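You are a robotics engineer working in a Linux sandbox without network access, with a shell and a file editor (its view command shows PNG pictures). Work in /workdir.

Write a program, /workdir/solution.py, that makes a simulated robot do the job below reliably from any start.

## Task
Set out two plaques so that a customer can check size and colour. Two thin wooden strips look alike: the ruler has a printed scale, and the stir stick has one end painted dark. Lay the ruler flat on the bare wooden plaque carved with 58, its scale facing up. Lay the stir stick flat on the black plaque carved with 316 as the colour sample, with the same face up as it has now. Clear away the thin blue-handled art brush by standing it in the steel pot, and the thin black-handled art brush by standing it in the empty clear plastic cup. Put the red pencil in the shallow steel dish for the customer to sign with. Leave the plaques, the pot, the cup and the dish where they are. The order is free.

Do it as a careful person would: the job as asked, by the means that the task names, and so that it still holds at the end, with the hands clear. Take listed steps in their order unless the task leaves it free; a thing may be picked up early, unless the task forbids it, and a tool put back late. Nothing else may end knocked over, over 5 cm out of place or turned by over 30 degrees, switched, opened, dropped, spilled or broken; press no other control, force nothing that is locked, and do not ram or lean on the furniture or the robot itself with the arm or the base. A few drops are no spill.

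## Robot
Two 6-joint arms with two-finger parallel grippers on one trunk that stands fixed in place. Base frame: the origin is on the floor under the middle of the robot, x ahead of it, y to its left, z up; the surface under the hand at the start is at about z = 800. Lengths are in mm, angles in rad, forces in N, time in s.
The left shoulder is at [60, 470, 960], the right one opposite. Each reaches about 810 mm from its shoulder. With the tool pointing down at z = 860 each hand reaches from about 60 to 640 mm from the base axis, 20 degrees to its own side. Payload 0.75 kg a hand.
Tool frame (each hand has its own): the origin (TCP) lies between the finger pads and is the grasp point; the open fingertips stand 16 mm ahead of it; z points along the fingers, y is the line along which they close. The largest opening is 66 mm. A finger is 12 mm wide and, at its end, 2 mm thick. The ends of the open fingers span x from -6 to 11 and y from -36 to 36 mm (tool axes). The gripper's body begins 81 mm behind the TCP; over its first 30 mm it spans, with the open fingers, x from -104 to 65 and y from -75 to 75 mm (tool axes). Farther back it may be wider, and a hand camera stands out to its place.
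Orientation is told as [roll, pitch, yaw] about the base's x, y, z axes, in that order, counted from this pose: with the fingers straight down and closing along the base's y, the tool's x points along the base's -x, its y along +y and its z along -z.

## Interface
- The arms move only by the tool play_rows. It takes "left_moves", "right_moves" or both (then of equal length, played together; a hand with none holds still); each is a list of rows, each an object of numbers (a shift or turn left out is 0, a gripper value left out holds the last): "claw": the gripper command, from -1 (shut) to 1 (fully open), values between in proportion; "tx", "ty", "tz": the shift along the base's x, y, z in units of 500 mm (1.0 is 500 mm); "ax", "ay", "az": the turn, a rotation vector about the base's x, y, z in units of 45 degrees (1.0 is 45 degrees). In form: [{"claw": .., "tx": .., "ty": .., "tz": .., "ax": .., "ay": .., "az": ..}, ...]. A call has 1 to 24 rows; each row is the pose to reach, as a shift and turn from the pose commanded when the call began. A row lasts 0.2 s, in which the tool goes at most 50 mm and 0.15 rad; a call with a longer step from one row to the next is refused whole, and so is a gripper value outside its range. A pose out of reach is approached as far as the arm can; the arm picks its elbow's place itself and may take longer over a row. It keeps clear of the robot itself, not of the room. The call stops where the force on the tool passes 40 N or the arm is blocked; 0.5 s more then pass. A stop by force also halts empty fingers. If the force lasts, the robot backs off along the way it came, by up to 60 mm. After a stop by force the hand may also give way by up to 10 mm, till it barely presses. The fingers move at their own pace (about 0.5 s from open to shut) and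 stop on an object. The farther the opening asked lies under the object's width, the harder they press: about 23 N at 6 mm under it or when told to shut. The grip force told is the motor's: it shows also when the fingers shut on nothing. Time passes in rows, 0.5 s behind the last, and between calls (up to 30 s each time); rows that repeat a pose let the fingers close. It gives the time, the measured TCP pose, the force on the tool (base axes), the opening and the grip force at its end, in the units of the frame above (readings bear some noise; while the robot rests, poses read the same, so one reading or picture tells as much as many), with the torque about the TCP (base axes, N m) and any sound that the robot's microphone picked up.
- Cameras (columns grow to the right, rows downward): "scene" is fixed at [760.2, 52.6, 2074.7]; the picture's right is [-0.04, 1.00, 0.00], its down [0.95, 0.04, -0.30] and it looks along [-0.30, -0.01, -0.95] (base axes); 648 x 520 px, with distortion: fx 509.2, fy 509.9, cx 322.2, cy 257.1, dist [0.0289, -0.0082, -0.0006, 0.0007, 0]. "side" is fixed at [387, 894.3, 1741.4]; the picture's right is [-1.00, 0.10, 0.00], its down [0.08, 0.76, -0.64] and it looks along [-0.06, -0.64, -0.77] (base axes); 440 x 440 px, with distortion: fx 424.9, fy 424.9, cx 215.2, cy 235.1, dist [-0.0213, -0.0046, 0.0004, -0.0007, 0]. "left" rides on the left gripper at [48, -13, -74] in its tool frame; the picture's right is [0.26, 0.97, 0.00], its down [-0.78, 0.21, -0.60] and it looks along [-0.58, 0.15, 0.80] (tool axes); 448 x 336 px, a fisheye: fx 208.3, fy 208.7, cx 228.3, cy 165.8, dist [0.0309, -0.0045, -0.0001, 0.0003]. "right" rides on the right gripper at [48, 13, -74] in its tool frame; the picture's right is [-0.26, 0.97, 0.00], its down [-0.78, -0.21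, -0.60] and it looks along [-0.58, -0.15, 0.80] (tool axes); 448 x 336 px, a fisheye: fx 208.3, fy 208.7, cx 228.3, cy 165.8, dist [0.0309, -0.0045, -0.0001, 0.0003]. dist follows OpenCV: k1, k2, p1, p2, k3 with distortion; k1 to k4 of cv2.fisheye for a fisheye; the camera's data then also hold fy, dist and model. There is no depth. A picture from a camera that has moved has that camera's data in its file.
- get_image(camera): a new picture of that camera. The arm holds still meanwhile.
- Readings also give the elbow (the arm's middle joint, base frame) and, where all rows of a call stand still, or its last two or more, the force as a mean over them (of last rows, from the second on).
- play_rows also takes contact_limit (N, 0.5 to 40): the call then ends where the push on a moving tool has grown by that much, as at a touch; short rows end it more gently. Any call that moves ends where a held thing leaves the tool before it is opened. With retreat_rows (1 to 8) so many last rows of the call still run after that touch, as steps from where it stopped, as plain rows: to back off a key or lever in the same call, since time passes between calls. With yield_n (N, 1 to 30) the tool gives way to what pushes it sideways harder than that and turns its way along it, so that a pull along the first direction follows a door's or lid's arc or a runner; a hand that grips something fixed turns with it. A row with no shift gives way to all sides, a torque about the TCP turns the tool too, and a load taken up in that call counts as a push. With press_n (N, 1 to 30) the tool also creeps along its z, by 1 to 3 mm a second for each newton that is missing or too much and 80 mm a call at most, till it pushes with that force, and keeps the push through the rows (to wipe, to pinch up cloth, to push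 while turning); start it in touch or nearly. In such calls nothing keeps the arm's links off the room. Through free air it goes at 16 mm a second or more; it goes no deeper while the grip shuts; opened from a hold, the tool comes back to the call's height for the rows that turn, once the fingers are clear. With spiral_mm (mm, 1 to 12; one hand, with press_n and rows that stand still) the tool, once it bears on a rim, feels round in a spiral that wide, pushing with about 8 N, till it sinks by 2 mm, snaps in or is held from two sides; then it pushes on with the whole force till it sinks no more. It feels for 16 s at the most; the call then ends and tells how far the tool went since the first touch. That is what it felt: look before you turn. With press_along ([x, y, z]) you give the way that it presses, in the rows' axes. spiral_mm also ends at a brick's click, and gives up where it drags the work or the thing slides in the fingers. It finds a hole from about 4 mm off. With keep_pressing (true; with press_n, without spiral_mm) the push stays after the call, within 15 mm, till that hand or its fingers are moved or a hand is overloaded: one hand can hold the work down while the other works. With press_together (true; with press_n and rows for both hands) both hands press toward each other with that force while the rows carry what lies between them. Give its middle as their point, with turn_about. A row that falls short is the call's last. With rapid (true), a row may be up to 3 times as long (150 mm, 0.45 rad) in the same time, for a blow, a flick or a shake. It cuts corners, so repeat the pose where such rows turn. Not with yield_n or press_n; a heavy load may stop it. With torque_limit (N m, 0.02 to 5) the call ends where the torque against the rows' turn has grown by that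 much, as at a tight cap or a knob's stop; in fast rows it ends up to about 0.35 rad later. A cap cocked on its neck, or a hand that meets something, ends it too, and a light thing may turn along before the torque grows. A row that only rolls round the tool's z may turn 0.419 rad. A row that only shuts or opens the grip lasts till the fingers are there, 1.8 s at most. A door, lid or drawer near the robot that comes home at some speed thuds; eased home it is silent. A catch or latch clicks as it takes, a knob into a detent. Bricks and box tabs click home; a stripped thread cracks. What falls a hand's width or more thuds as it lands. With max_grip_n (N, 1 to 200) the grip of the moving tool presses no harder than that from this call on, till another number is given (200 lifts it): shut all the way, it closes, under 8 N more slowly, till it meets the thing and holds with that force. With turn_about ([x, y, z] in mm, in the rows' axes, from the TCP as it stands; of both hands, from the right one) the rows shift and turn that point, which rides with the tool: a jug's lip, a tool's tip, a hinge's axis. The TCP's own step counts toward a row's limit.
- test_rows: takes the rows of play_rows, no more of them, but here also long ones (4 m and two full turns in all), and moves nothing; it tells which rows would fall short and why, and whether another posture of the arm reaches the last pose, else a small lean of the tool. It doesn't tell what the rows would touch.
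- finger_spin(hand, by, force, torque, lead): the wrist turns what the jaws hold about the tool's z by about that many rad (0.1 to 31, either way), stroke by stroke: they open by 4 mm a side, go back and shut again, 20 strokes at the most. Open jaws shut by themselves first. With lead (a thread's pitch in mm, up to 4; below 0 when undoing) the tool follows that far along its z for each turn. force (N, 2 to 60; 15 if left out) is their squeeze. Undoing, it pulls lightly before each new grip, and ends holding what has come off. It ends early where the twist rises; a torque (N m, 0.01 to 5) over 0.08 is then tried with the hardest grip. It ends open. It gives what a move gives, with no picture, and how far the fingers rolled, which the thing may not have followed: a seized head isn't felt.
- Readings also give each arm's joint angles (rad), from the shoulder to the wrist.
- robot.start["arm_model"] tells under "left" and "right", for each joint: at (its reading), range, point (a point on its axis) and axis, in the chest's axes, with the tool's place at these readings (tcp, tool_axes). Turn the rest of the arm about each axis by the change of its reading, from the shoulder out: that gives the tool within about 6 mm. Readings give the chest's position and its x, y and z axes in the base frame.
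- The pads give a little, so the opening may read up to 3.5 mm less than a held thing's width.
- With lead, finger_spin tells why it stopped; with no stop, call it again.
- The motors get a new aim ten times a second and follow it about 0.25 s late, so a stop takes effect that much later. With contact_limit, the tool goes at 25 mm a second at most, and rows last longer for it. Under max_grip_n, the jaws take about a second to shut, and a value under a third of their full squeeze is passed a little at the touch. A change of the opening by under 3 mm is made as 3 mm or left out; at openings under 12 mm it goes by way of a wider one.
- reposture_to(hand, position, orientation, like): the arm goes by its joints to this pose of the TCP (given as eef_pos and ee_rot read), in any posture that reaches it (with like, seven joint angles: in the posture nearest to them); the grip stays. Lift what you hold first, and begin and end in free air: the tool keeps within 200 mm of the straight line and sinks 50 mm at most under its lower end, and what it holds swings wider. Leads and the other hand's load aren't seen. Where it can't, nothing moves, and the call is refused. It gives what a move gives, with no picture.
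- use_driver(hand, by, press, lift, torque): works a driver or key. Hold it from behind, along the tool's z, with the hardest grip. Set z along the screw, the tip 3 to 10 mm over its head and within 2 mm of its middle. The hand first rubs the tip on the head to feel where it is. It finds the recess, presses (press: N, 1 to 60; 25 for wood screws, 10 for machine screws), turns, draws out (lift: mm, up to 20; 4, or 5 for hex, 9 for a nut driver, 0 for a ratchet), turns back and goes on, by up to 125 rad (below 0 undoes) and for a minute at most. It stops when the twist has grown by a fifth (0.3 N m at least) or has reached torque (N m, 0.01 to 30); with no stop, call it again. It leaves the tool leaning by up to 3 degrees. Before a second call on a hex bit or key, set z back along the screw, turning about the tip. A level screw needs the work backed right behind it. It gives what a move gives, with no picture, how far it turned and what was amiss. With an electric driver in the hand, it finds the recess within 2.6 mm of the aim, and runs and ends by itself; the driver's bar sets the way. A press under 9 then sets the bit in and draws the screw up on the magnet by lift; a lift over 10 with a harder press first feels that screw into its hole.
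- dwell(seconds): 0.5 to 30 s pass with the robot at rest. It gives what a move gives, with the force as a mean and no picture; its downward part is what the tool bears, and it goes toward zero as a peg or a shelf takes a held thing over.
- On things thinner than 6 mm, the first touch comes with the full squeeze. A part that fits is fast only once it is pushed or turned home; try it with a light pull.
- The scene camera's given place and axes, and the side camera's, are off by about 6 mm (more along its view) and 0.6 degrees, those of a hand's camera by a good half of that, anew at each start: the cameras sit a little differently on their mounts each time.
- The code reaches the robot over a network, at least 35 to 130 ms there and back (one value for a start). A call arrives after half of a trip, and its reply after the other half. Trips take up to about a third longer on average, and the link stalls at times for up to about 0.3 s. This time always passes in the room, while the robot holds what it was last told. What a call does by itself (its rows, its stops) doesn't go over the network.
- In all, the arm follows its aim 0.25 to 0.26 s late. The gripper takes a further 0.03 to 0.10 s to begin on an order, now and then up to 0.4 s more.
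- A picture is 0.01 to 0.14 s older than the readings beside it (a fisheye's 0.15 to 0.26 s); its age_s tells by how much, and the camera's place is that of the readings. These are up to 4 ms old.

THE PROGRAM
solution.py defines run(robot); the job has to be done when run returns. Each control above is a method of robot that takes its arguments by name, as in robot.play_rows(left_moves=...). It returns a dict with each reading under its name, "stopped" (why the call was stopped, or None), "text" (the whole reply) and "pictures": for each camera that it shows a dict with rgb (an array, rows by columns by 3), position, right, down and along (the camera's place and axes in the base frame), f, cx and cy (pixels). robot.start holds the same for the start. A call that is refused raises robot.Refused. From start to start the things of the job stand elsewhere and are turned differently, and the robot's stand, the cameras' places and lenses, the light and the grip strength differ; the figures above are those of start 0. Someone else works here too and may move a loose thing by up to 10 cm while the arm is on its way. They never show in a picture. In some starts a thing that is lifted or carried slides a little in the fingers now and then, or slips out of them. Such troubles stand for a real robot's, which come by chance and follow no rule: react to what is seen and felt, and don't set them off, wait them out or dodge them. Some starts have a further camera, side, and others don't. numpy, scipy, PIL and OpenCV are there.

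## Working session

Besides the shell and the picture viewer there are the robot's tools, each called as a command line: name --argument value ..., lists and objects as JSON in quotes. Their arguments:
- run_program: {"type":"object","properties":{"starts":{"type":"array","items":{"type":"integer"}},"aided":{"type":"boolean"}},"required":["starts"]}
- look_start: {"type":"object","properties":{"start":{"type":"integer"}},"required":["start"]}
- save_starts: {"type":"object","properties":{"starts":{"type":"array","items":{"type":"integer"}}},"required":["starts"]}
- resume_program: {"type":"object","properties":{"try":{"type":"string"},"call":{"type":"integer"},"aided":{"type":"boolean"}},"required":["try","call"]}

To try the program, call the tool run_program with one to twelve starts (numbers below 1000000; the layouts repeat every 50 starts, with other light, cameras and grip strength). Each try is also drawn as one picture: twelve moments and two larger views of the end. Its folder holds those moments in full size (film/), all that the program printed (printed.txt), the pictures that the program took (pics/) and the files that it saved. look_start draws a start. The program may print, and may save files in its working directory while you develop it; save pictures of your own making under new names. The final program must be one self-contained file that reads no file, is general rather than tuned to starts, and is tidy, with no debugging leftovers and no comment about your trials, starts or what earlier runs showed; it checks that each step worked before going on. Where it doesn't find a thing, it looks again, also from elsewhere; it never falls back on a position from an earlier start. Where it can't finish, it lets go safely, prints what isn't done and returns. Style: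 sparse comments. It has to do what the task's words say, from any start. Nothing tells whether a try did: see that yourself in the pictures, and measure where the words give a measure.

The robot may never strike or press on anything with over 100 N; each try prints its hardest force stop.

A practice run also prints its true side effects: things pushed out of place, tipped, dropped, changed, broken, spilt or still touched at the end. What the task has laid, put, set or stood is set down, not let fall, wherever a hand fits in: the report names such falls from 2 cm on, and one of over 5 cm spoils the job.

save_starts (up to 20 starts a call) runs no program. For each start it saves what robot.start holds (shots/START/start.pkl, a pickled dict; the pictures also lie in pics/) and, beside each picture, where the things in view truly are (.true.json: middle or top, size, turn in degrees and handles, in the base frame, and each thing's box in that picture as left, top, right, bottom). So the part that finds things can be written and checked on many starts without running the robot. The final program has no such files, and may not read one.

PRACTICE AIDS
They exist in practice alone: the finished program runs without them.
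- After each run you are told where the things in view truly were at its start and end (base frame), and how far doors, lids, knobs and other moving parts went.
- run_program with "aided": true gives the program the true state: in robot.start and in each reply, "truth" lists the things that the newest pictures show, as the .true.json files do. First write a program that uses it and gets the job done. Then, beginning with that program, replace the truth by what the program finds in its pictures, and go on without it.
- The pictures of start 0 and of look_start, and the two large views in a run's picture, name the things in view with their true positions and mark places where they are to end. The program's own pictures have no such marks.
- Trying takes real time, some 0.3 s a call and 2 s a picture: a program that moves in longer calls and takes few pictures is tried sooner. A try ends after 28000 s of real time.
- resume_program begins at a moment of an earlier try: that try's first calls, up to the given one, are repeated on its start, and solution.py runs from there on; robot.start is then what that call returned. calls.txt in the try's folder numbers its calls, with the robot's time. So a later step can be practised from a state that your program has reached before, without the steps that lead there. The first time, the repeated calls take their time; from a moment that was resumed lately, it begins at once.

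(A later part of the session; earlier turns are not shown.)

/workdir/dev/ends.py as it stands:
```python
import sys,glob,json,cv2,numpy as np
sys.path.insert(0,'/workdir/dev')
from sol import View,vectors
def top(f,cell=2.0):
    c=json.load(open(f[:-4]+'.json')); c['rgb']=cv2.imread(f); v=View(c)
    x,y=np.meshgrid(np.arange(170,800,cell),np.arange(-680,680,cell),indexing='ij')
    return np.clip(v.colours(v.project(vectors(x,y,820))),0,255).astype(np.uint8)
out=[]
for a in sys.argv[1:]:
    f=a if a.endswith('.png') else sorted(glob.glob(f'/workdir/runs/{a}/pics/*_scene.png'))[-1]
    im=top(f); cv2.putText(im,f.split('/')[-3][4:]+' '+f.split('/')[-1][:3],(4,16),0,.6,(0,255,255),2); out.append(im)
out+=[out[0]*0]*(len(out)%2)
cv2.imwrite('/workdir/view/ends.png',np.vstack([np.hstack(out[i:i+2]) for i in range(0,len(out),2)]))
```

run_program --starts '[7024,7025,7026,7027,7028,7029,7030,7031,7032,7033,7034,7035]'

```text
start 7024: the program ran to its end; ended at 258 s after 162 calls; force stops 0; side effects: none; picture: runs/065_start7024/film.png
truly, at the start (base frame, mm): ruler middle [472.0, -553.0, 801.0], turned 83.0 degrees; bare plaque middle [665.0, -428.0, 809.0], turned 81.0 degrees; stir stick middle [492.0, 59.0, 802.0], turned -82.0 degrees; black plaque middle [610.0, 60.0, 809.0], turned -90.0 degrees; art brush middle [344.0, 198.0, 805.0], turned 80.0 degrees; brush pot middle [494.0, -212.0, 852.0], turned 154.0 degrees; art brush middle [315.0, -454.0, 805.0], turned 93.0 degrees; mixing cup middle [357.0, -276.0, 843.0], turned -5.0 degrees; pencil middle [371.0, -106.0, 804.0], turned 95.0 degrees; steel parts dish middle [484.0, 435.0, 820.0], turned 93.0 degrees; wide foam brush middle [690.0, 378.0, 808.0], turned 78.0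 degrees; wide foam brush head middle [708.0, 459.0, 812.0]
truly, at the end (base frame, mm): ruler middle [654.0, -429.0, 821.0], turned 80.0 degrees; bare plaque middle [665.0, -428.0, 809.0], turned 81.0 degrees; stir stick middle [596.0, 82.0, 821.0], turned -90.0 degrees; black plaque middle [609.0, 61.0, 809.0], turned -90.0 degrees; art brush middle [511.0, -233.0, 899.0], turned -49.0 degrees; brush pot middle [494.0, -212.0, 852.0], turned 154.0 degrees; art brush middle [321.0, -256.0, 890.0], turned 150.0 degrees; mixing cup middle [357.0, -276.0, 843.0], turned -5.0 degrees; pencil middle [448.0, 456.0, 834.0], turned 149.0 degrees; steel parts dish middle [484.0, 435.0, 820.0], turned 93.0 degrees
truly, parts that move: right table drawer slides from 0 (shut) to 320 (open) mm: 0 at the start, 0 to 0 on the way, 0 at the end

start 7025: the program ran to its end; ended at 272 s after 169 calls; force stops 0; side effects: none; picture: runs/065_start7025/film.png
truly, at the start (base frame, mm): ruler middle [493.0, -442.0, 801.0], turned 84.0 degrees; bare plaque middle [610.0, -350.0, 809.0], turned -90.0 degrees; stir stick middle [470.0, 140.0, 802.0], turned -90.0 degrees; black plaque middle [610.0, 110.0, 809.0], turned -90.0 degrees; art brush middle [392.0, 130.0, 805.0], turned -71.0 degrees; brush pot middle [500.0, -110.0, 852.0], turned -90.0 degrees; art brush middle [316.0, -421.0, 805.0], turned 87.0 degrees; mixing cup middle [363.0, -206.0, 843.0], turned 144.0 degrees; pencil middle [351.0, -104.0, 804.0], turned 177.0 degrees; steel parts dish middle [535.0, 416.0, 820.0], turned -73.0 degrees
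truly, at the end (base frame, mm): ruler middle [609.0, -346.0, 821.0], turned 90.0 degrees; bare plaque middle [610.0, -350.0, 809.0], turned -90.0 degrees; stir stick middle [600.0, 128.0, 821.0], turned -90.0 degrees; black plaque middle [610.0, 110.0, 809.0], turned -90.0 degrees; art brush middle [526.0, -115.0, 899.0], turned -12.0 degrees; brush pot middle [500.0, -110.0, 852.0], turned -90.0 degrees; art brush middle [322.0, -200.0, 890.0], turned 171.0 degrees; mixing cup middle [363.0, -206.0, 843.0], turned 144.0 degrees; pencil middle [515.0, 391.0, 832.0], turned -120.0 degrees; steel parts dish middle [535.0, 416.0, 820.0], turned -73.0 degrees
truly, parts that move: right table drawer slides from 0 (shut) to 320 (open) mm: 0 at the start, 0 to 0 on the way, 0 at the end; middle table drawer slides from 0 (shut) to 320 (open) mm: 0 at the start, 0 to 0 on the way, 0 at the end
Trying again: the ruler is not where it was.

start 7026: the program ran to its end; ended at 257 s after 164 calls; force stops 0; side effects: none; picture: runs/065_start7026/film.png
truly, at the start (base frame, mm): ruler middle [500.0, -371.0, 801.0], turned -91.0 degrees; bare plaque middle [675.0, -394.0, 809.0], turned 100.0 degrees; stir stick middle [485.0, 129.0, 802.0], turned -103.0 degrees; black plaque middle [610.0, 111.0, 809.0], turned -90.0 degrees; art brush middle [363.0, 228.0, 805.0], turned 67.0 degrees; brush pot middle [483.0, -101.0, 852.0], turned -7.0 degrees; art brush middle [327.0, -409.0, 805.0], turned 109.0 degrees; mixing cup middle [387.0, -212.0, 843.0], turned 8.0 degrees; pencil middle [303.0, -133.0, 804.0], turned -85.0 degrees; steel parts dish middle [527.0, 445.0, 820.0], turned -33.0 degrees; right table drawer middle [511.0, -255.0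, 701.0], slid to 0.0 (shut 0.0, open 320.0)
truly, at the end (base frame, mm): ruler middle [664.0, -397.0, 821.0], turned -80.0 degrees; bare plaque middle [675.0, -394.0, 809.0], turned 100.0 degrees; stir stick middle [592.0, 125.0, 821.0], turned -90.0 degrees; black plaque middle [610.0, 111.0, 809.0], turned -90.0 degrees; art brush middle [509.0, -107.0, 899.0], turned -11.0 degrees; brush pot middle [483.0, -101.0, 852.0], turned -7.0 degrees; art brush middle [348.0, -199.0, 890.0], turned 162.0 degrees; mixing cup middle [387.0, -212.0, 843.0], turned 8.0 degrees; pencil middle [491.0, 458.0, 833.0], turned -16.0 degrees; steel parts dish middle [527.0, 445.0, 820.0], turned -33.0 degrees
truly, parts that move: right table drawer slides from 0 (shut) to 320 (open) mm: 0 at the start, 0 to 0 on the way, 0 at the end; middle table drawer slides from 0 (shut) to 320 (open) mm: 0 at the start, 0 to 0 on the way, 0 at the end

start 7027: the program ran to its end; ended at 222 s after 150 calls; force stops 0; side effects: none; picture: runs/065_start7027/film.png
truly, at the start (base frame, mm): ruler middle [420.0, -320.0, 801.0], turned -90.0 degrees; bare plaque middle [560.0, -300.0, 809.0], turned -90.0 degrees; stir stick middle [420.0, 190.0, 802.0], turned -90.0 degrees; black plaque middle [560.0, 160.0, 809.0], turned -90.0 degrees; art brush middle [308.0, 299.0, 805.0], turned 63.0 degrees; brush pot middle [433.0, -34.0, 852.0], turned 0.0 degrees; art brush middle [380.0, -430.0, 805.0], turned -96.0 degrees; mixing cup middle [302.0, -114.0, 843.0], turned -46.0 degrees; pencil middle [365.0, 79.0, 804.0], turned -87.0 degrees; steel parts dish middle [422.0, 554.0, 820.0], turned -147.0 degrees
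truly, at the end (base frame, mm): ruler middle [559.0, -304.0, 821.0], turned -90.0 degrees; bare plaque middle [560.0, -300.0, 809.0], turned -90.0 degrees; stir stick middle [551.0, 161.0, 821.0], turned -90.0 degrees; black plaque middle [560.0, 160.0, 809.0], turned -90.0 degrees; art brush middle [436.0, -60.0, 899.0], turned -88.0 degrees; brush pot middle [433.0, -34.0, 852.0], turned 0.0 degrees; art brush middle [323.0, -149.0, 891.0], turned -61.0 degrees; mixing cup middle [302.0, -114.0, 843.0], turned -46.0 degrees; pencil middle [388.0, 574.0, 834.0], turned -30.0 degrees; steel parts dish middle [422.0, 554.0, 820.0], turned -147.0 degrees

start 7028: the program ran to its end; ended at 216 s after 137 calls; force stops 0; side effects: none; picture: runs/065_start7028/film.png
truly, at the start (base frame, mm): ruler middle [484.0, -335.0, 801.0], turned -101.0 degrees; bare plaque middle [714.0, -341.0, 809.0], turned -87.0 degrees; stir stick middle [476.0, 201.0, 802.0], turned -92.0 degrees; black plaque middle [610.0, 160.0, 809.0], turned -90.0 degrees; art brush middle [351.0, 264.0, 805.0], turned 127.0 degrees; brush pot middle [455.0, -64.0, 852.0], turned -91.0 degrees; art brush middle [320.0, -421.0, 805.0], turned 88.0 degrees; mixing cup middle [381.0, -171.0, 843.0], turned 176.0 degrees; pencil middle [382.0, 79.0, 804.0], turned -64.0 degrees; steel parts dish middle [520.0, 559.0, 820.0], turned 49.0 degrees
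truly, at the end (base frame, mm): ruler middle [696.0, -356.0, 821.0], turned -87.0 degrees; bare plaque middle [714.0, -341.0, 809.0], turned -87.0 degrees; stir stick middle [600.0, 183.0, 821.0], turned -90.0 degrees; black plaque middle [610.0, 161.0, 809.0], turned -90.0 degrees; art brush middle [478.0, -77.0, 899.0], turned -31.0 degrees; brush pot middle [455.0, -64.0, 852.0], turned -91.0 degrees; art brush middle [341.0, -160.0, 891.0], turned 164.0 degrees; mixing cup middle [381.0, -171.0, 843.0], turned 176.0 degrees; pencil middle [482.0, 560.0, 833.0], turned -1.0 degrees; steel parts dish middle [520.0, 559.0, 820.0], turned 49.0 degrees
truly, parts that move: right table drawer slides from 0 (shut) to 320 (open) mm: 0 at the start, 0 to 0 on the way, 0 at the end; middle table drawer slides from 0 (shut) to 320 (open) mm: 0 at the start, 0 to 0 on the way, 0 at the end

start 7029: the program ran to its end; ended at 205 s after 138 calls; force stops 0; side effects: none; picture: runs/065_start7029/film.png
truly, at the start (base frame, mm): ruler middle [470.0, -320.0, 801.0], turned -90.0 degrees; bare plaque middle [614.0, -354.0, 809.0], turned 78.0 degrees; stir stick middle [470.0, 190.0, 802.0], turned -90.0 degrees; black plaque middle [596.0, 134.0, 809.0], turned 86.0 degrees; art brush middle [375.0, 351.0, 805.0], turned 76.0 degrees; brush pot middle [422.0, -24.0, 852.0], turned -166.0 degrees; art brush middle [389.0, -324.0, 805.0], turned -119.0 degrees; mixing cup middle [349.0, -146.0, 843.0], turned 175.0 degrees; pencil middle [360.0, 94.0, 804.0], turned -163.0 degrees; steel parts dish middle [524.0, 437.0, 820.0], turned 96.0 degrees
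truly, at the end (base frame, mm): ruler middle [613.0, -359.0, 821.0], turned -102.0 degrees; bare plaque middle [614.0, -354.0, 809.0], turned 78.0 degrees; stir stick middle [588.0, 153.0, 821.0], turned -94.0 degrees; black plaque middle [596.0, 134.0, 809.0], turned 86.0 degrees; art brush middle [448.0, -29.0, 899.0], turned -12.0 degrees; brush pot middle [422.0, -24.0, 852.0], turned -166.0 degrees; art brush middle [359.0, -185.0, 890.0], turned -77.0 degrees; mixing cup middle [349.0, -145.0, 843.0], turned 176.0 degrees; pencil middle [512.0, 398.0, 834.0], turned -105.0 degrees; steel parts dish middle [524.0, 437.0, 820.0], turned 96.0 degrees
truly, parts that move: right table drawer slides from 0 (shut) to 320 (open) mm: 0 at the start, 0 to 0 on the way, 0 at the end

start 7030: the program ran to its end; ended at 253 s after 156 calls; force stops 0; side effects: none; picture: runs/065_start7030/film.png
truly, at the start (base frame, mm): ruler middle [453.0, -545.0, 801.0], turned -95.0 degrees; bare plaque middle [625.0, -389.0, 809.0], turned 88.0 degrees; stir stick middle [470.0, 90.0, 802.0], turned -90.0 degrees; black plaque middle [610.0, 61.0, 809.0], turned -90.0 degrees; art brush middle [363.0, 175.0, 805.0], turned 82.0 degrees; brush pot middle [461.0, -121.0, 852.0], turned -99.0 degrees; art brush middle [331.0, -525.0, 805.0], turned 105.0 degrees; mixing cup middle [340.0, -263.0, 843.0], turned 128.0 degrees; pencil middle [357.0, -82.0, 804.0], turned -88.0 degrees; steel parts dish middle [379.0, 408.0, 820.0], turned -162.0 degrees; right table drawer middle [511.0, -305.0, 701.0], slid to 0.0 (shut 0.0, open 320.0)
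truly, at the end (base frame, mm): ruler middle [625.0, -393.0, 821.0], turned -92.0 degrees; bare plaque middle [625.0, -389.0, 809.0], turned 88.0 degrees; stir stick middle [606.0, 80.0, 821.0], turned -89.0 degrees; black plaque middle [610.0, 61.0, 809.0], turned -90.0 degrees; art brush middle [484.0, -133.0, 899.0], turned -26.0 degrees; brush pot middle [461.0, -121.0, 852.0], turned -100.0 degrees; art brush middle [303.0, -252.0, 891.0], turned 165.0 degrees; mixing cup middle [342.0, -264.0, 843.0], turned 128.0 degrees; pencil middle [363.0, 436.0, 832.0], turned -61.0 degrees; steel parts dish middle [379.0, 408.0, 820.0], turned -162.0 degrees
truly, parts that move: right table drawer slides from 0 (shut) to 320 (open) mm: 0 at the start, 0 to 0 on the way, 0 at the end; middle table drawer slides from 0 (shut) to 320 (open) mm: 0 at the start, 0 to 0 on the way, 0 at the end

start 7031: the program ran to its end; ended at 230 s after 148 calls; force stops 0; side effects: none; picture: runs/065_start7031/film.png
truly, at the start (base frame, mm): ruler middle [420.0, -420.0, 801.0], turned -90.0 degrees; bare plaque middle [560.0, -400.0, 809.0], turned -90.0 degrees; stir stick middle [429.0, 56.0, 802.0], turned 78.0 degrees; black plaque middle [560.0, 60.0, 809.0], turned -90.0 degrees; art brush middle [347.0, 219.0, 805.0], turned -93.0 degrees; brush pot middle [450.0, -160.0, 852.0], turned -90.0 degrees; art brush middle [309.0, -541.0, 805.0], turned 125.0 degrees; mixing cup middle [315.0, -291.0, 843.0], turned -145.0 degrees; pencil middle [314.0, -42.0, 804.0], turned 97.0 degrees; steel parts dish middle [462.0, 369.0, 820.0], turned -178.0 degrees
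truly, at the end (base frame, mm): ruler middle [561.0, -397.0, 821.0], turned -90.0 degrees; bare plaque middle [560.0, -400.0, 809.0], turned -90.0 degrees; stir stick middle [552.0, 74.0, 821.0], turned 91.0 degrees; black plaque middle [560.0, 60.0, 809.0], turned -90.0 degrees; art brush middle [468.0, -179.0, 899.0], turned -45.0 degrees; brush pot middle [450.0, -160.0, 852.0], turned -90.0 degrees; art brush middle [276.0, -278.0, 890.0], turned 163.0 degrees; mixing cup middle [315.0, -291.0, 843.0], turned -145.0 degrees; pencil middle [431.0, 384.0, 833.0], turned 151.0 degrees; steel parts dish middle [462.0, 369.0, 820.0], turned -178.0 degrees

start 7032: the program ran to its end; ended at 298 s after 185 calls; force stops 0; side effects: none; picture: runs/065_start7032/film.png
truly, at the start (base frame, mm): ruler middle [457.0, -462.0, 801.0], turned -90.0 degrees; bare plaque middle [598.0, -464.0, 809.0], turned 90.0 degrees; stir stick middle [420.0, 90.0, 802.0], turned -90.0 degrees; black plaque middle [571.0, 65.0, 809.0], turned -91.0 degrees; art brush middle [307.0, 231.0, 805.0], turned 53.0 degrees; brush pot middle [434.0, -131.0, 852.0], turned 63.0 degrees; art brush middle [339.0, -528.0, 805.0], turned 99.0 degrees; mixing cup middle [286.0, -256.0, 843.0], turned -121.0 degrees; pencil middle [291.0, -91.0, 804.0], turned -120.0 degrees; steel parts dish middle [474.0, 444.0, 820.0], turned 8.0 degrees
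truly, at the end (base frame, mm): ruler middle [606.0, -467.0, 821.0], turned -92.0 degrees; bare plaque middle [606.0, -465.0, 809.0], turned 89.0 degrees; stir stick middle [561.0, 87.0, 821.0], turned -91.0 degrees; black plaque middle [571.0, 65.0, 809.0], turned -91.0 degrees; art brush middle [456.0, -146.0, 899.0], turned -33.0 degrees; brush pot middle [434.0, -131.0, 852.0], turned 62.0 degrees; art brush middle [246.0, -261.0, 890.0], turned -173.0 degrees; mixing cup middle [287.0, -256.0, 843.0], turned -121.0 degrees; pencil middle [455.0, 476.0, 833.0], turned -59.0 degrees; steel parts dish middle [474.0, 444.0, 820.0], turned 8.0 degrees
Trying again: the ruler slipped out of the fingers.
Trying again: the fingers did not get hold of the ruler.

start 7033: the program ran to its end; ended at 242 s after 144 calls; force stops 0; side effects: none; picture: runs/065_start7033/film.png
truly, at the start (base frame, mm): ruler middle [431.0, -362.0, 801.0], turned -84.0 degrees; bare plaque middle [587.0, -456.0, 809.0], turned -82.0 degrees; stir stick middle [429.0, 170.0, 802.0], turned -94.0 degrees; black plaque middle [560.0, 111.0, 809.0], turned -90.0 degrees; art brush middle [317.0, 147.0, 805.0], turned -99.0 degrees; brush pot middle [490.0, -153.0, 852.0], turned -93.0 degrees; art brush middle [334.0, -490.0, 805.0], turned 66.0 degrees; mixing cup middle [300.0, -215.0, 843.0], turned -34.0 degrees; pencil middle [309.0, -24.0, 804.0], turned -151.0 degrees; steel parts dish middle [420.0, 463.0, 820.0], turned 48.0 degrees
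truly, at the end (base frame, mm): ruler middle [587.0, -458.0, 821.0], turned -82.0 degrees; bare plaque middle [587.0, -456.0, 809.0], turned -82.0 degrees; stir stick middle [549.0, 107.0, 821.0], turned -90.0 degrees; black plaque middle [560.0, 111.0, 809.0], turned -90.0 degrees; art brush middle [516.0, -151.0, 899.0], turned 3.0 degrees; brush pot middle [490.0, -153.0, 852.0], turned -93.0 degrees; art brush middle [259.0, -215.0, 891.0], turned -180.0 degrees; mixing cup middle [300.0, -215.0, 843.0], turned -34.0 degrees; pencil middle [431.0, 505.0, 834.0], turned -105.0 degrees; steel parts dish middle [420.0, 463.0, 820.0], turned 48.0 degrees
Trying again: the ruler is not where it was.

start 7034: the program ran to its end; ended at 260 s after 163 calls; force stops 1, the hardest at 40 N; side effects: none; picture: runs/065_start7034/film.png
truly, at the start (base frame, mm): ruler middle [420.0, -370.0, 801.0], turned -90.0 degrees; bare plaque middle [632.0, -386.0, 809.0], turned 84.0 degrees; stir stick middle [387.0, 143.0, 802.0], turned -90.0 degrees; black plaque middle [560.0, 111.0, 809.0], turned -90.0 degrees; art brush middle [312.0, 224.0, 805.0], turned 108.0 degrees; brush pot middle [489.0, -161.0, 852.0], turned 178.0 degrees; art brush middle [298.0, -478.0, 805.0], turned -120.0 degrees; mixing cup middle [300.0, -211.0, 843.0], turned 137.0 degrees; pencil middle [320.0, -44.0, 804.0], turned -74.0 degrees; steel parts dish middle [392.0, 451.0, 820.0], turned -166.0 degrees
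truly, at the end (base frame, mm): ruler middle [622.0, -383.0, 821.0], turned -96.0 degrees; bare plaque middle [632.0, -386.0, 809.0], turned 84.0 degrees; stir stick middle [551.0, 114.0, 821.0], turned -90.0 degrees; black plaque middle [560.0, 111.0, 809.0], turned -90.0 degrees; art brush middle [513.0, -173.0, 899.0], turned -28.0 degrees; brush pot middle [489.0, -161.0, 852.0], turned 178.0 degrees; art brush middle [299.0, -251.0, 890.0], turned -92.0 degrees; mixing cup middle [300.0, -210.0, 843.0], turned 137.0 degrees; pencil middle [357.0, 456.0, 833.0], turned -15.0 degrees; steel parts dish middle [392.0, 451.0, 820.0], turned -166.0 degrees

start 7035: the program ran to its end; ended at 256 s after 164 calls; force stops 0; side effects: none; picture: runs/065_start7035/film.png
truly, at the start (base frame, mm): ruler middle [420.0, -370.0, 801.0], turned -90.0 degrees; bare plaque middle [592.0, -417.0, 809.0], turned 114.0 degrees; stir stick middle [430.0, 115.0, 802.0], turned -89.0 degrees; black plaque middle [560.0, 111.0, 809.0], turned -90.0 degrees; art brush middle [290.0, 238.0, 805.0], turned 117.0 degrees; brush pot middle [450.0, -110.0, 852.0], turned -90.0 degrees; art brush middle [350.0, -488.0, 805.0], turned -114.0 degrees; mixing cup middle [278.0, -202.0, 843.0], turned 98.0 degrees; pencil middle [312.0, -34.0, 804.0], turned 50.0 degrees; steel parts dish middle [410.0, 449.0, 820.0], turned 166.0 degrees
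truly, at the end (base frame, mm): ruler middle [594.0, -425.0, 821.0], turned -66.0 degrees; bare plaque middle [592.0, -417.0, 809.0], turned 114.0 degrees; stir stick middle [553.0, 113.0, 821.0], turned -90.0 degrees; black plaque middle [560.0, 111.0, 809.0], turned -90.0 degrees; art brush middle [476.0, -116.0, 899.0], turned -14.0 degrees; brush pot middle [450.0, -110.0, 852.0], turned -90.0 degrees; art brush middle [285.0, -241.0, 890.0], turned -80.0 degrees; mixing cup middle [278.0, -201.0, 843.0], turned 98.0 degrees; pencil middle [384.0, 470.0, 832.0], turned 135.0 degrees; steel parts dish middle [410.0, 449.0, 820.0], turned 166.0 degrees
```

```bash
cd /workdir; python dev/ends.py $(cd runs; ls -d 065_start*); python -c "
import cv2; im=cv2.imread('view/ends.png'); cv2.imwrite('view/ends.png',cv2.resize(im,None,fx=.8,fy=.8,interpolation=cv2.INTER_AREA))"; grep -B3 -A3 "passed its limit" runs/061_start6039/log.txt runs/047_start2023/log.txt | cut -c1-170
```

```text
runs/061_start6039/log.txt-[143]  move r  [ 350. -455.  818.] err [-0.7  0.9 -0.7] [-0.2 -0.1 -0.4] F [2.6, -0.9, 6.8] o 27.8 t 254.4
runs/061_start6039/log.txt-[144]  press [347.5, -449.1, 816.2] [-1.4, -0.6, 12.7] 28.1 255.9
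runs/061_start6039/log.txt-[144]  touched [-0.8  1.   0.2]
runs/061_start6039/log.txt:[145] TEXT stopped in row 1 (right hand): the force on the tool passed its limit at 40 N (the readings are from after the stop); the commanded 
runs/061_start6039/log.txt-[145]  press [345.8, -450.0, 815.9] [-3.6, -1.3, 0.3] 7.8 256.8
runs/061_start6039/log.txt:[145] SETBACK the right arm did not finish a move (stopped in row 1 (right hand): the force on the tool passed its limit at 40 N (the readings 
runs/061_start6039/log.txt-[146]  press [346.8, -449.7, 816.1] [-0.3, -0.3, 8.0] 7.7 260.2
runs/061_start6039/log.txt-[146]  jaws 0 -> 7.7 32.6 [ 348.2 -454.9  816.4] 
runs/061_start6039/log.txt-[147]  move r  [ 348. -455.  854.] err [1.4 0.6 0.8] [-0.  -0.4 -0.2] F [-0.3, 1.2, -10.4] o 7.7 t 262.2
--
runs/047_start2023/log.txt-[120]  move r  [ 351. -468.  819.] err [ 1.1 -0.2 -0.2] [-0.1  0.2  0.1] F [2.6, -1.0, 6.2] o 27.8 t 190.2
runs/047_start2023/log.txt-[121]  press [340.2, -467.8, 816.1] [1.8, -0.4, 11.2] 28.1 191.6
runs/047_start2023/log.txt-[121]  touched [ 1.2 -0.2  0.7]
runs/047_start2023/log.txt:[122] TEXT stopped in row 1 (right hand): the force on the tool passed its limit at 40 N (the readings are from after the stop); the commanded 
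runs/047_start2023/log.txt-[122]  press [339.2, -468.8, 816.3] [-0.5, -0.7, 3.0] 18.1 192.5
runs/047_start2023/log.txt:[122] SETBACK the right arm did not finish a move (stopped in row 1 (right hand): the force on the tool passed its limit at 40 N (the readings 
runs/047_start2023/log.txt-[123]  press [339.8, -468.5, 815.9] [3.5, -0.5, 8.3] 7.8 195.5
runs/047_start2023/log.txt-[123]  jaws 0 -> 7.8 29.6 [ 351.9 -469.   818. ] 
runs/047_start2023/log.txt-[124]  move r  [ 352. -469.  853.] err [ 3.  -0.1  2.8] [ 0.  -0.5  0.4] F [-1.9, -0.1, -10.1] o 7.8 t 197.4
```

View /workdir/view/ends.png

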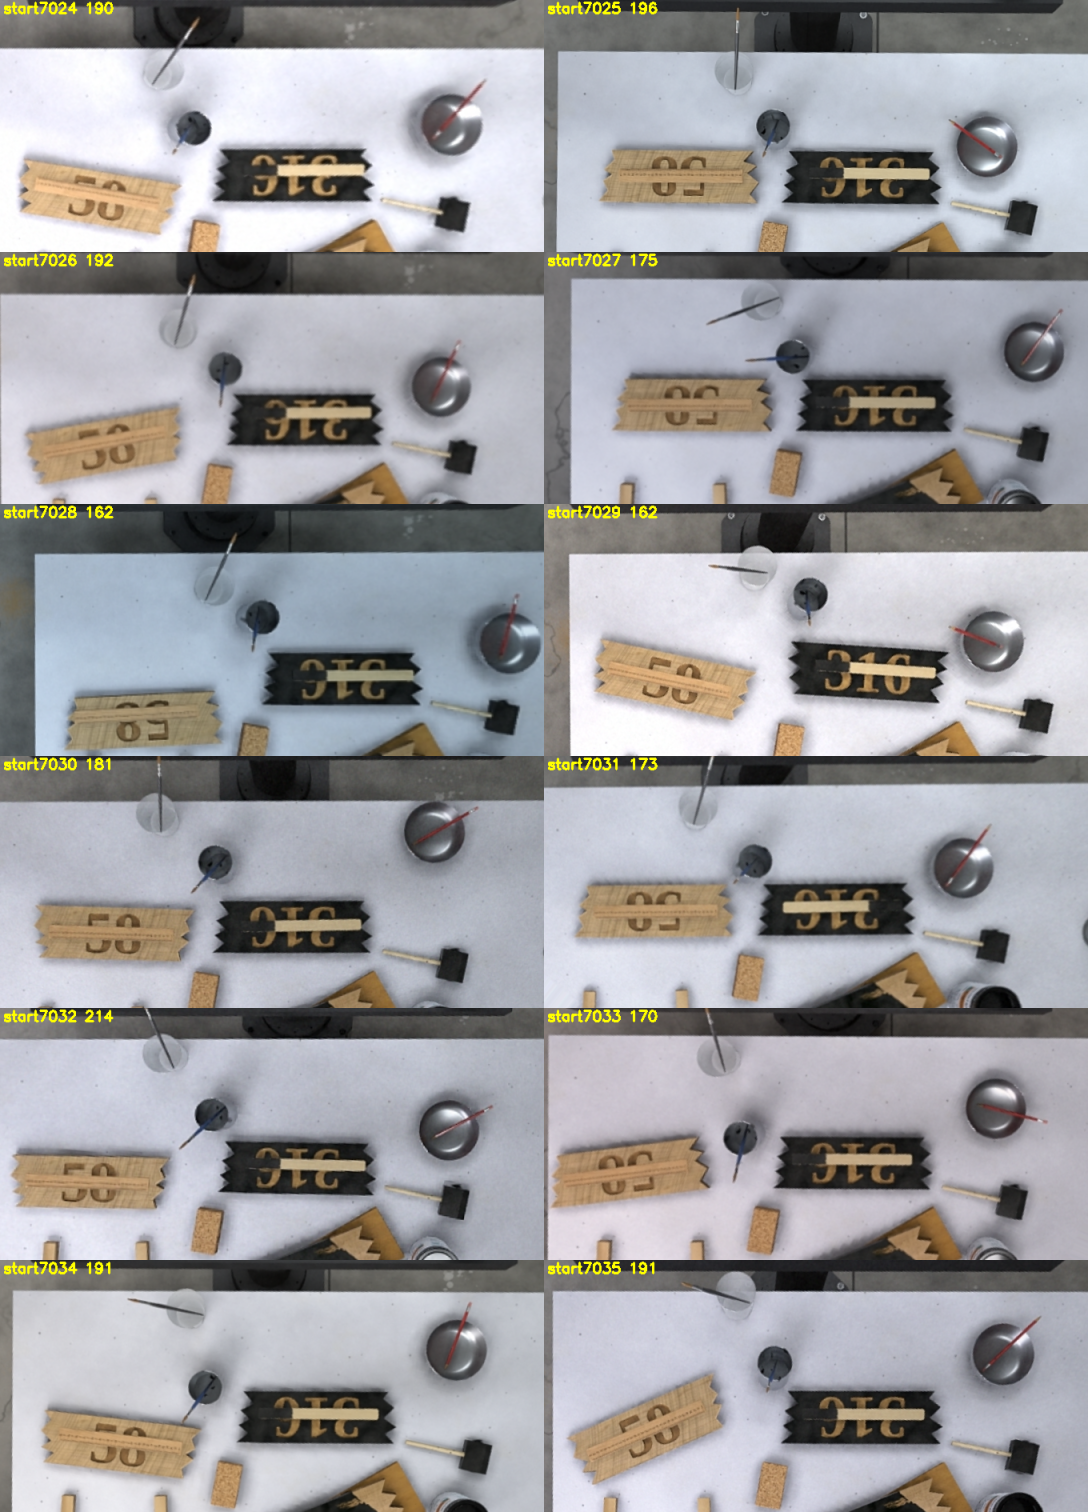

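run_program --starts '[7036,7037,7038,7039,7040,7041,7042]'

```text
start 7036: the program ran to its end; ended at 251 s after 161 calls; force stops 0; side effects: none; picture: runs/066_start7036/film.png
truly, at the start (base frame, mm): ruler middle [480.0, -497.0, 801.0], turned -103.0 degrees; bare plaque middle [610.0, -350.0, 809.0], turned -90.0 degrees; stir stick middle [469.0, 95.0, 802.0], turned 71.0 degrees; black plaque middle [610.0, 110.0, 809.0], turned -90.0 degrees; art brush middle [429.0, 340.0, 805.0], turned -153.0 degrees; brush pot middle [500.0, -110.0, 852.0], turned -90.0 degrees; art brush middle [329.0, -480.0, 805.0], turned 98.0 degrees; mixing cup middle [380.0, -190.0, 843.0], turned -90.0 degrees; pencil middle [311.0, -45.0, 804.0], turned 99.0 degrees; steel parts dish middle [504.0, 514.0, 820.0], turned -90.0 degrees; right table drawer middle [510.0, -255.0, 701.0], slid to 0.0 (shut 0.0, open 320.0)
truly, at the end (base frame, mm): ruler middle [611.0, -350.0, 822.0], turned -90.0 degrees; bare plaque middle [610.0, -350.0, 809.0], turned -90.0 degrees; stir stick middle [603.0, 135.0, 821.0], turned 90.0 degrees; black plaque middle [610.0, 110.0, 809.0], turned -90.0 degrees; art brush middle [526.0, -116.0, 899.0], turned -13.0 degrees; brush pot middle [500.0, -110.0, 852.0], turned -90.0 degrees; art brush middle [341.0, -181.0, 890.0], turned 167.0 degrees; mixing cup middle [381.0, -190.0, 843.0], turned -90.0 degrees; pencil middle [468.0, 521.0, 833.0], turned 164.0 degrees; steel parts dish middle [504.0, 514.0, 820.0], turned -90.0 degrees
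truly, parts that move: right table drawer slides from 0 (shut) to 320 (open) mm: 0 at the start, 0 to 0 on the way, 0 at the end; middle table drawer slides from 0 (shut) to 320 (open) mm: 0 at the start, 0 to 0 on the way, 0 at the end

start 7037: the program ran to its end; ended at 225 s after 144 calls; force stops 0; side effects: none; picture: runs/066_start7037/film.png
truly, at the start (base frame, mm): ruler middle [489.0, -380.0, 801.0], turned 96.0 degrees; bare plaque middle [628.0, -343.0, 809.0], turned 86.0 degrees; stir stick middle [468.0, 162.0, 802.0], turned -98.0 degrees; black plaque middle [610.0, 160.0, 809.0], turned -90.0 degrees; art brush middle [352.0, 333.0, 805.0], turned -94.0 degrees; brush pot middle [500.0, -60.0, 852.0], turned -90.0 degrees; art brush middle [387.0, -462.0, 805.0], turned -116.0 degrees; mixing cup middle [361.0, -146.0, 843.0], turned 169.0 degrees; pencil middle [375.0, 10.0, 804.0], turned -111.0 degrees; steel parts dish middle [496.0, 508.0, 820.0], turned 114.0 degrees
truly, at the end (base frame, mm): ruler middle [618.0, -348.0, 821.0], turned 86.0 degrees; bare plaque middle [628.0, -343.0, 809.0], turned 86.0 degrees; stir stick middle [605.0, 184.0, 821.0], turned -89.0 degrees; black plaque middle [608.0, 160.0, 809.0], turned -89.0 degrees; art brush middle [511.0, -84.0, 899.0], turned -74.0 degrees; brush pot middle [500.0, -60.0, 852.0], turned -90.0 degrees; art brush middle [373.0, -185.0, 891.0], turned -74.0 degrees; mixing cup middle [361.0, -145.0, 843.0], turned 169.0 degrees; pencil middle [483.0, 539.0, 832.0], turned -61.0 degrees; steel parts dish middle [496.0, 508.0, 820.0], turned 114.0 degrees
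truly, parts that move: right table drawer slides from 0 (shut) to 320 (open) mm: 0 at the start, 0 to 0 on the way, 0 at the end; middle table drawer slides from 0 (shut) to 320 (open) mm: 0 at the start, 0 to 0 on the way, 0 at the end

start 7038: the program ran to its end; ended at 244 s after 158 calls; force stops 0; side effects: none; picture: runs/066_start7038/film.png
truly, at the start (base frame, mm): ruler middle [452.0, -426.0, 801.0], turned 92.0 degrees; bare plaque middle [560.0, -400.0, 809.0], turned -90.0 degrees; stir stick middle [420.0, 90.0, 802.0], turned -90.0 degrees; black plaque middle [560.0, 61.0, 809.0], turned -90.0 degrees; art brush middle [360.0, 119.0, 805.0], turned 88.0 degrees; brush pot middle [450.0, -160.0, 852.0], turned -90.0 degrees; art brush middle [406.0, -570.0, 805.0], turned -87.0 degrees; mixing cup middle [332.0, -262.0, 843.0], turned -71.0 degrees; pencil middle [260.0, 25.0, 804.0], turned -91.0 degrees; steel parts dish middle [383.0, 443.0, 820.0], turned 130.0 degrees
truly, at the end (base frame, mm): ruler middle [558.0, -401.0, 821.0], turned 90.0 degrees; bare plaque middle [560.0, -400.0, 809.0], turned -90.0 degrees; stir stick middle [551.0, 79.0, 821.0], turned -90.0 degrees; black plaque middle [560.0, 61.0, 809.0], turned -90.0 degrees; art brush middle [471.0, -176.0, 899.0], turned -41.0 degrees; brush pot middle [450.0, -160.0, 852.0], turned -90.0 degrees; art brush middle [332.0, -303.0, 890.0], turned -91.0 degrees; mixing cup middle [332.0, -262.0, 843.0], turned -71.0 degrees; pencil middle [349.0, 463.0, 834.0], turned -30.0 degrees; steel parts dish middle [383.0, 443.0, 820.0], turned 130.0 degrees

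start 7039: the program ran to its end; ended at 232 s after 152 calls; force stops 0; side effects: none; picture: runs/066_start7039/film.png
truly, at the start (base frame, mm): ruler middle [453.0, -509.0, 801.0], turned -82.0 degrees; bare plaque middle [587.0, -403.0, 809.0], turned -95.0 degrees; stir stick middle [470.0, 90.0, 802.0], turned -90.0 degrees; black plaque middle [610.0, 61.0, 809.0], turned -90.0 degrees; art brush middle [423.0, 155.0, 805.0], turned -101.0 degrees; brush pot middle [463.0, -109.0, 852.0], turned -5.0 degrees; art brush middle [343.0, -438.0, 805.0], turned -67.0 degrees; mixing cup middle [330.0, -166.0, 843.0], turned -97.0 degrees; pencil middle [327.0, 30.0, 804.0], turned -63.0 degrees; steel parts dish middle [489.0, 445.0, 820.0], turned -41.0 degrees; right table drawer middle [511.0, -305.0, 701.0], slid to 0.0 (shut 0.0, open 320.0)
truly, at the end (base frame, mm): ruler middle [587.0, -402.0, 821.0], turned -96.0 degrees; bare plaque middle [587.0, -403.0, 809.0], turned -95.0 degrees; stir stick middle [602.0, 85.0, 821.0], turned -90.0 degrees; black plaque middle [610.0, 61.0, 809.0], turned -90.0 degrees; art brush middle [489.0, -114.0, 899.0], turned -12.0 degrees; brush pot middle [463.0, -109.0, 852.0], turned -5.0 degrees; art brush middle [341.0, -205.0, 890.0], turned -75.0 degrees; mixing cup middle [330.0, -165.0, 843.0], turned -97.0 degrees; pencil middle [447.0, 446.0, 834.0], turned 0.0 degrees; steel parts dish middle [489.0, 445.0, 820.0], turned -41.0 degrees
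truly, parts that move: right table drawer slides from 0 (shut) to 320 (open) mm: 0 at the start, 0 to 0 on the way, 0 at the end; middle table drawer slides from 0 (shut) to 320 (open) mm: 0 at the start, 0 to 0 on the way, 0 at the end

start 7040: the program ran to its end; ended at 241 s after 150 calls; force stops 0; side effects: none; picture: runs/066_start7040/film.png
truly, at the start (base frame, mm): ruler middle [470.0, -370.0, 801.0], turned -90.0 degrees; bare plaque middle [585.0, -373.0, 809.0], turned 87.0 degrees; stir stick middle [470.0, 140.0, 802.0], turned -90.0 degrees; black plaque middle [610.0, 110.0, 809.0], turned -90.0 degrees; art brush middle [323.0, 330.0, 805.0], turned -87.0 degrees; brush pot middle [485.0, -64.0, 852.0], turned 176.0 degrees; art brush middle [302.0, -489.0, 805.0], turned 90.0 degrees; mixing cup middle [365.0, -195.0, 843.0], turned 119.0 degrees; pencil middle [385.0, 136.0, 804.0], turned 73.0 degrees; steel parts dish middle [517.0, 448.0, 820.0], turned 13.0 degrees
truly, at the end (base frame, mm): ruler middle [585.0, -383.0, 821.0], turned -93.0 degrees; bare plaque middle [585.0, -373.0, 809.0], turned 87.0 degrees; stir stick middle [598.0, 130.0, 821.0], turned -90.0 degrees; black plaque middle [608.0, 111.0, 809.0], turned -90.0 degrees; art brush middle [491.0, -90.0, 899.0], turned -77.0 degrees; brush pot middle [485.0, -64.0, 852.0], turned 176.0 degrees; art brush middle [332.0, -171.0, 890.0], turned 146.0 degrees; mixing cup middle [365.0, -195.0, 843.0], turned 119.0 degrees; pencil middle [505.0, 484.0, 834.0], turned 104.0 degrees; steel parts dish middle [517.0, 448.0, 820.0], turned 13.0 degrees
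truly, parts that move: right table drawer slides from 0 (shut) to 320 (open) mm: 0 at the start, 0 to 0 on the way, 0 at the end; middle table drawer slides from 0 (shut) to 320 (open) mm: 0 at the start, 0 to 0 on the way, 0 at the end
Trying again: the stir stick slipped out of the fingers.

start 7041: the program ran to its end; ended at 241 s after 156 calls; force stops 0; side effects: none; picture: runs/066_start7041/film.png
truly, at the start (base frame, mm): ruler middle [370.0, -497.0, 801.0], turned -89.0 degrees; bare plaque middle [478.0, -447.0, 809.0], turned 91.0 degrees; stir stick middle [381.0, 71.0, 802.0], turned -86.0 degrees; black plaque middle [510.0, 60.0, 809.0], turned -90.0 degrees; art brush middle [272.0, 261.0, 805.0], turned -109.0 degrees; brush pot middle [330.0, -144.0, 852.0], turned 101.0 degrees; art brush middle [291.0, -486.0, 805.0], turned 93.0 degrees; mixing cup middle [258.0, -271.0, 843.0], turned 72.0 degrees; pencil middle [248.0, 39.0, 804.0], turned 82.0 degrees; steel parts dish middle [412.0, 372.0, 820.0], turned 101.0 degrees
truly, at the end (base frame, mm): ruler middle [479.0, -454.0, 821.0], turned -89.0 degrees; bare plaque middle [478.0, -447.0, 809.0], turned 91.0 degrees; stir stick middle [503.0, 51.0, 821.0], turned -91.0 degrees; black plaque middle [514.0, 60.0, 809.0], turned -91.0 degrees; art brush middle [333.0, -170.0, 899.0], turned -88.0 degrees; brush pot middle [330.0, -144.0, 852.0], turned 101.0 degrees; art brush middle [254.0, -230.0, 890.0], turned 98.0 degrees; mixing cup middle [258.0, -271.0, 843.0], turned 73.0 degrees; pencil middle [387.0, 396.0, 833.0], turned 135.0 degrees; steel parts dish middle [412.0, 372.0, 820.0], turned 101.0 degrees
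Trying again: the stir stick slipped out of the fingers.

start 7042: the program ran to its end; ended at 215 s after 139 calls; force stops 0; side effects: none; picture: runs/066_start7042/film.png
truly, at the start (base frame, mm): ruler middle [370.0, -320.0, 801.0], turned -90.0 degrees; bare plaque middle [510.0, -300.0, 809.0], turned -90.0 degrees; stir stick middle [391.0, 151.0, 802.0], turned -93.0 degrees; black plaque middle [510.0, 161.0, 809.0], turned -90.0 degrees; art brush middle [232.0, 305.0, 805.0], turned -87.0 degrees; brush pot middle [400.0, -60.0, 852.0], turned -90.0 degrees; art brush middle [284.0, -449.0, 805.0], turned 122.0 degrees; mixing cup middle [243.0, -118.0, 843.0], turned -11.0 degrees; pencil middle [285.0, 80.0, 804.0], turned 129.0 degrees; steel parts dish middle [418.0, 603.0, 820.0], turned 121.0 degrees
truly, at the end (base frame, mm): ruler middle [511.0, -298.0, 821.0], turned -90.0 degrees; bare plaque middle [510.0, -300.0, 809.0], turned -90.0 degrees; stir stick middle [511.0, 169.0, 821.0], turned -90.0 degrees; black plaque middle [510.0, 161.0, 809.0], turned -90.0 degrees; art brush middle [400.0, -86.0, 899.0], turned -90.0 degrees; brush pot middle [400.0, -60.0, 852.0], turned -90.0 degrees; art brush middle [209.0, -96.0, 890.0], turned 147.0 degrees; mixing cup middle [243.0, -118.0, 843.0], turned -12.0 degrees; pencil middle [379.0, 592.0, 834.0], turned -165.0 degrees; steel parts dish middle [418.0, 603.0, 820.0], turned 121.0 degrees
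Trying again: the pencil is not where it was.
```

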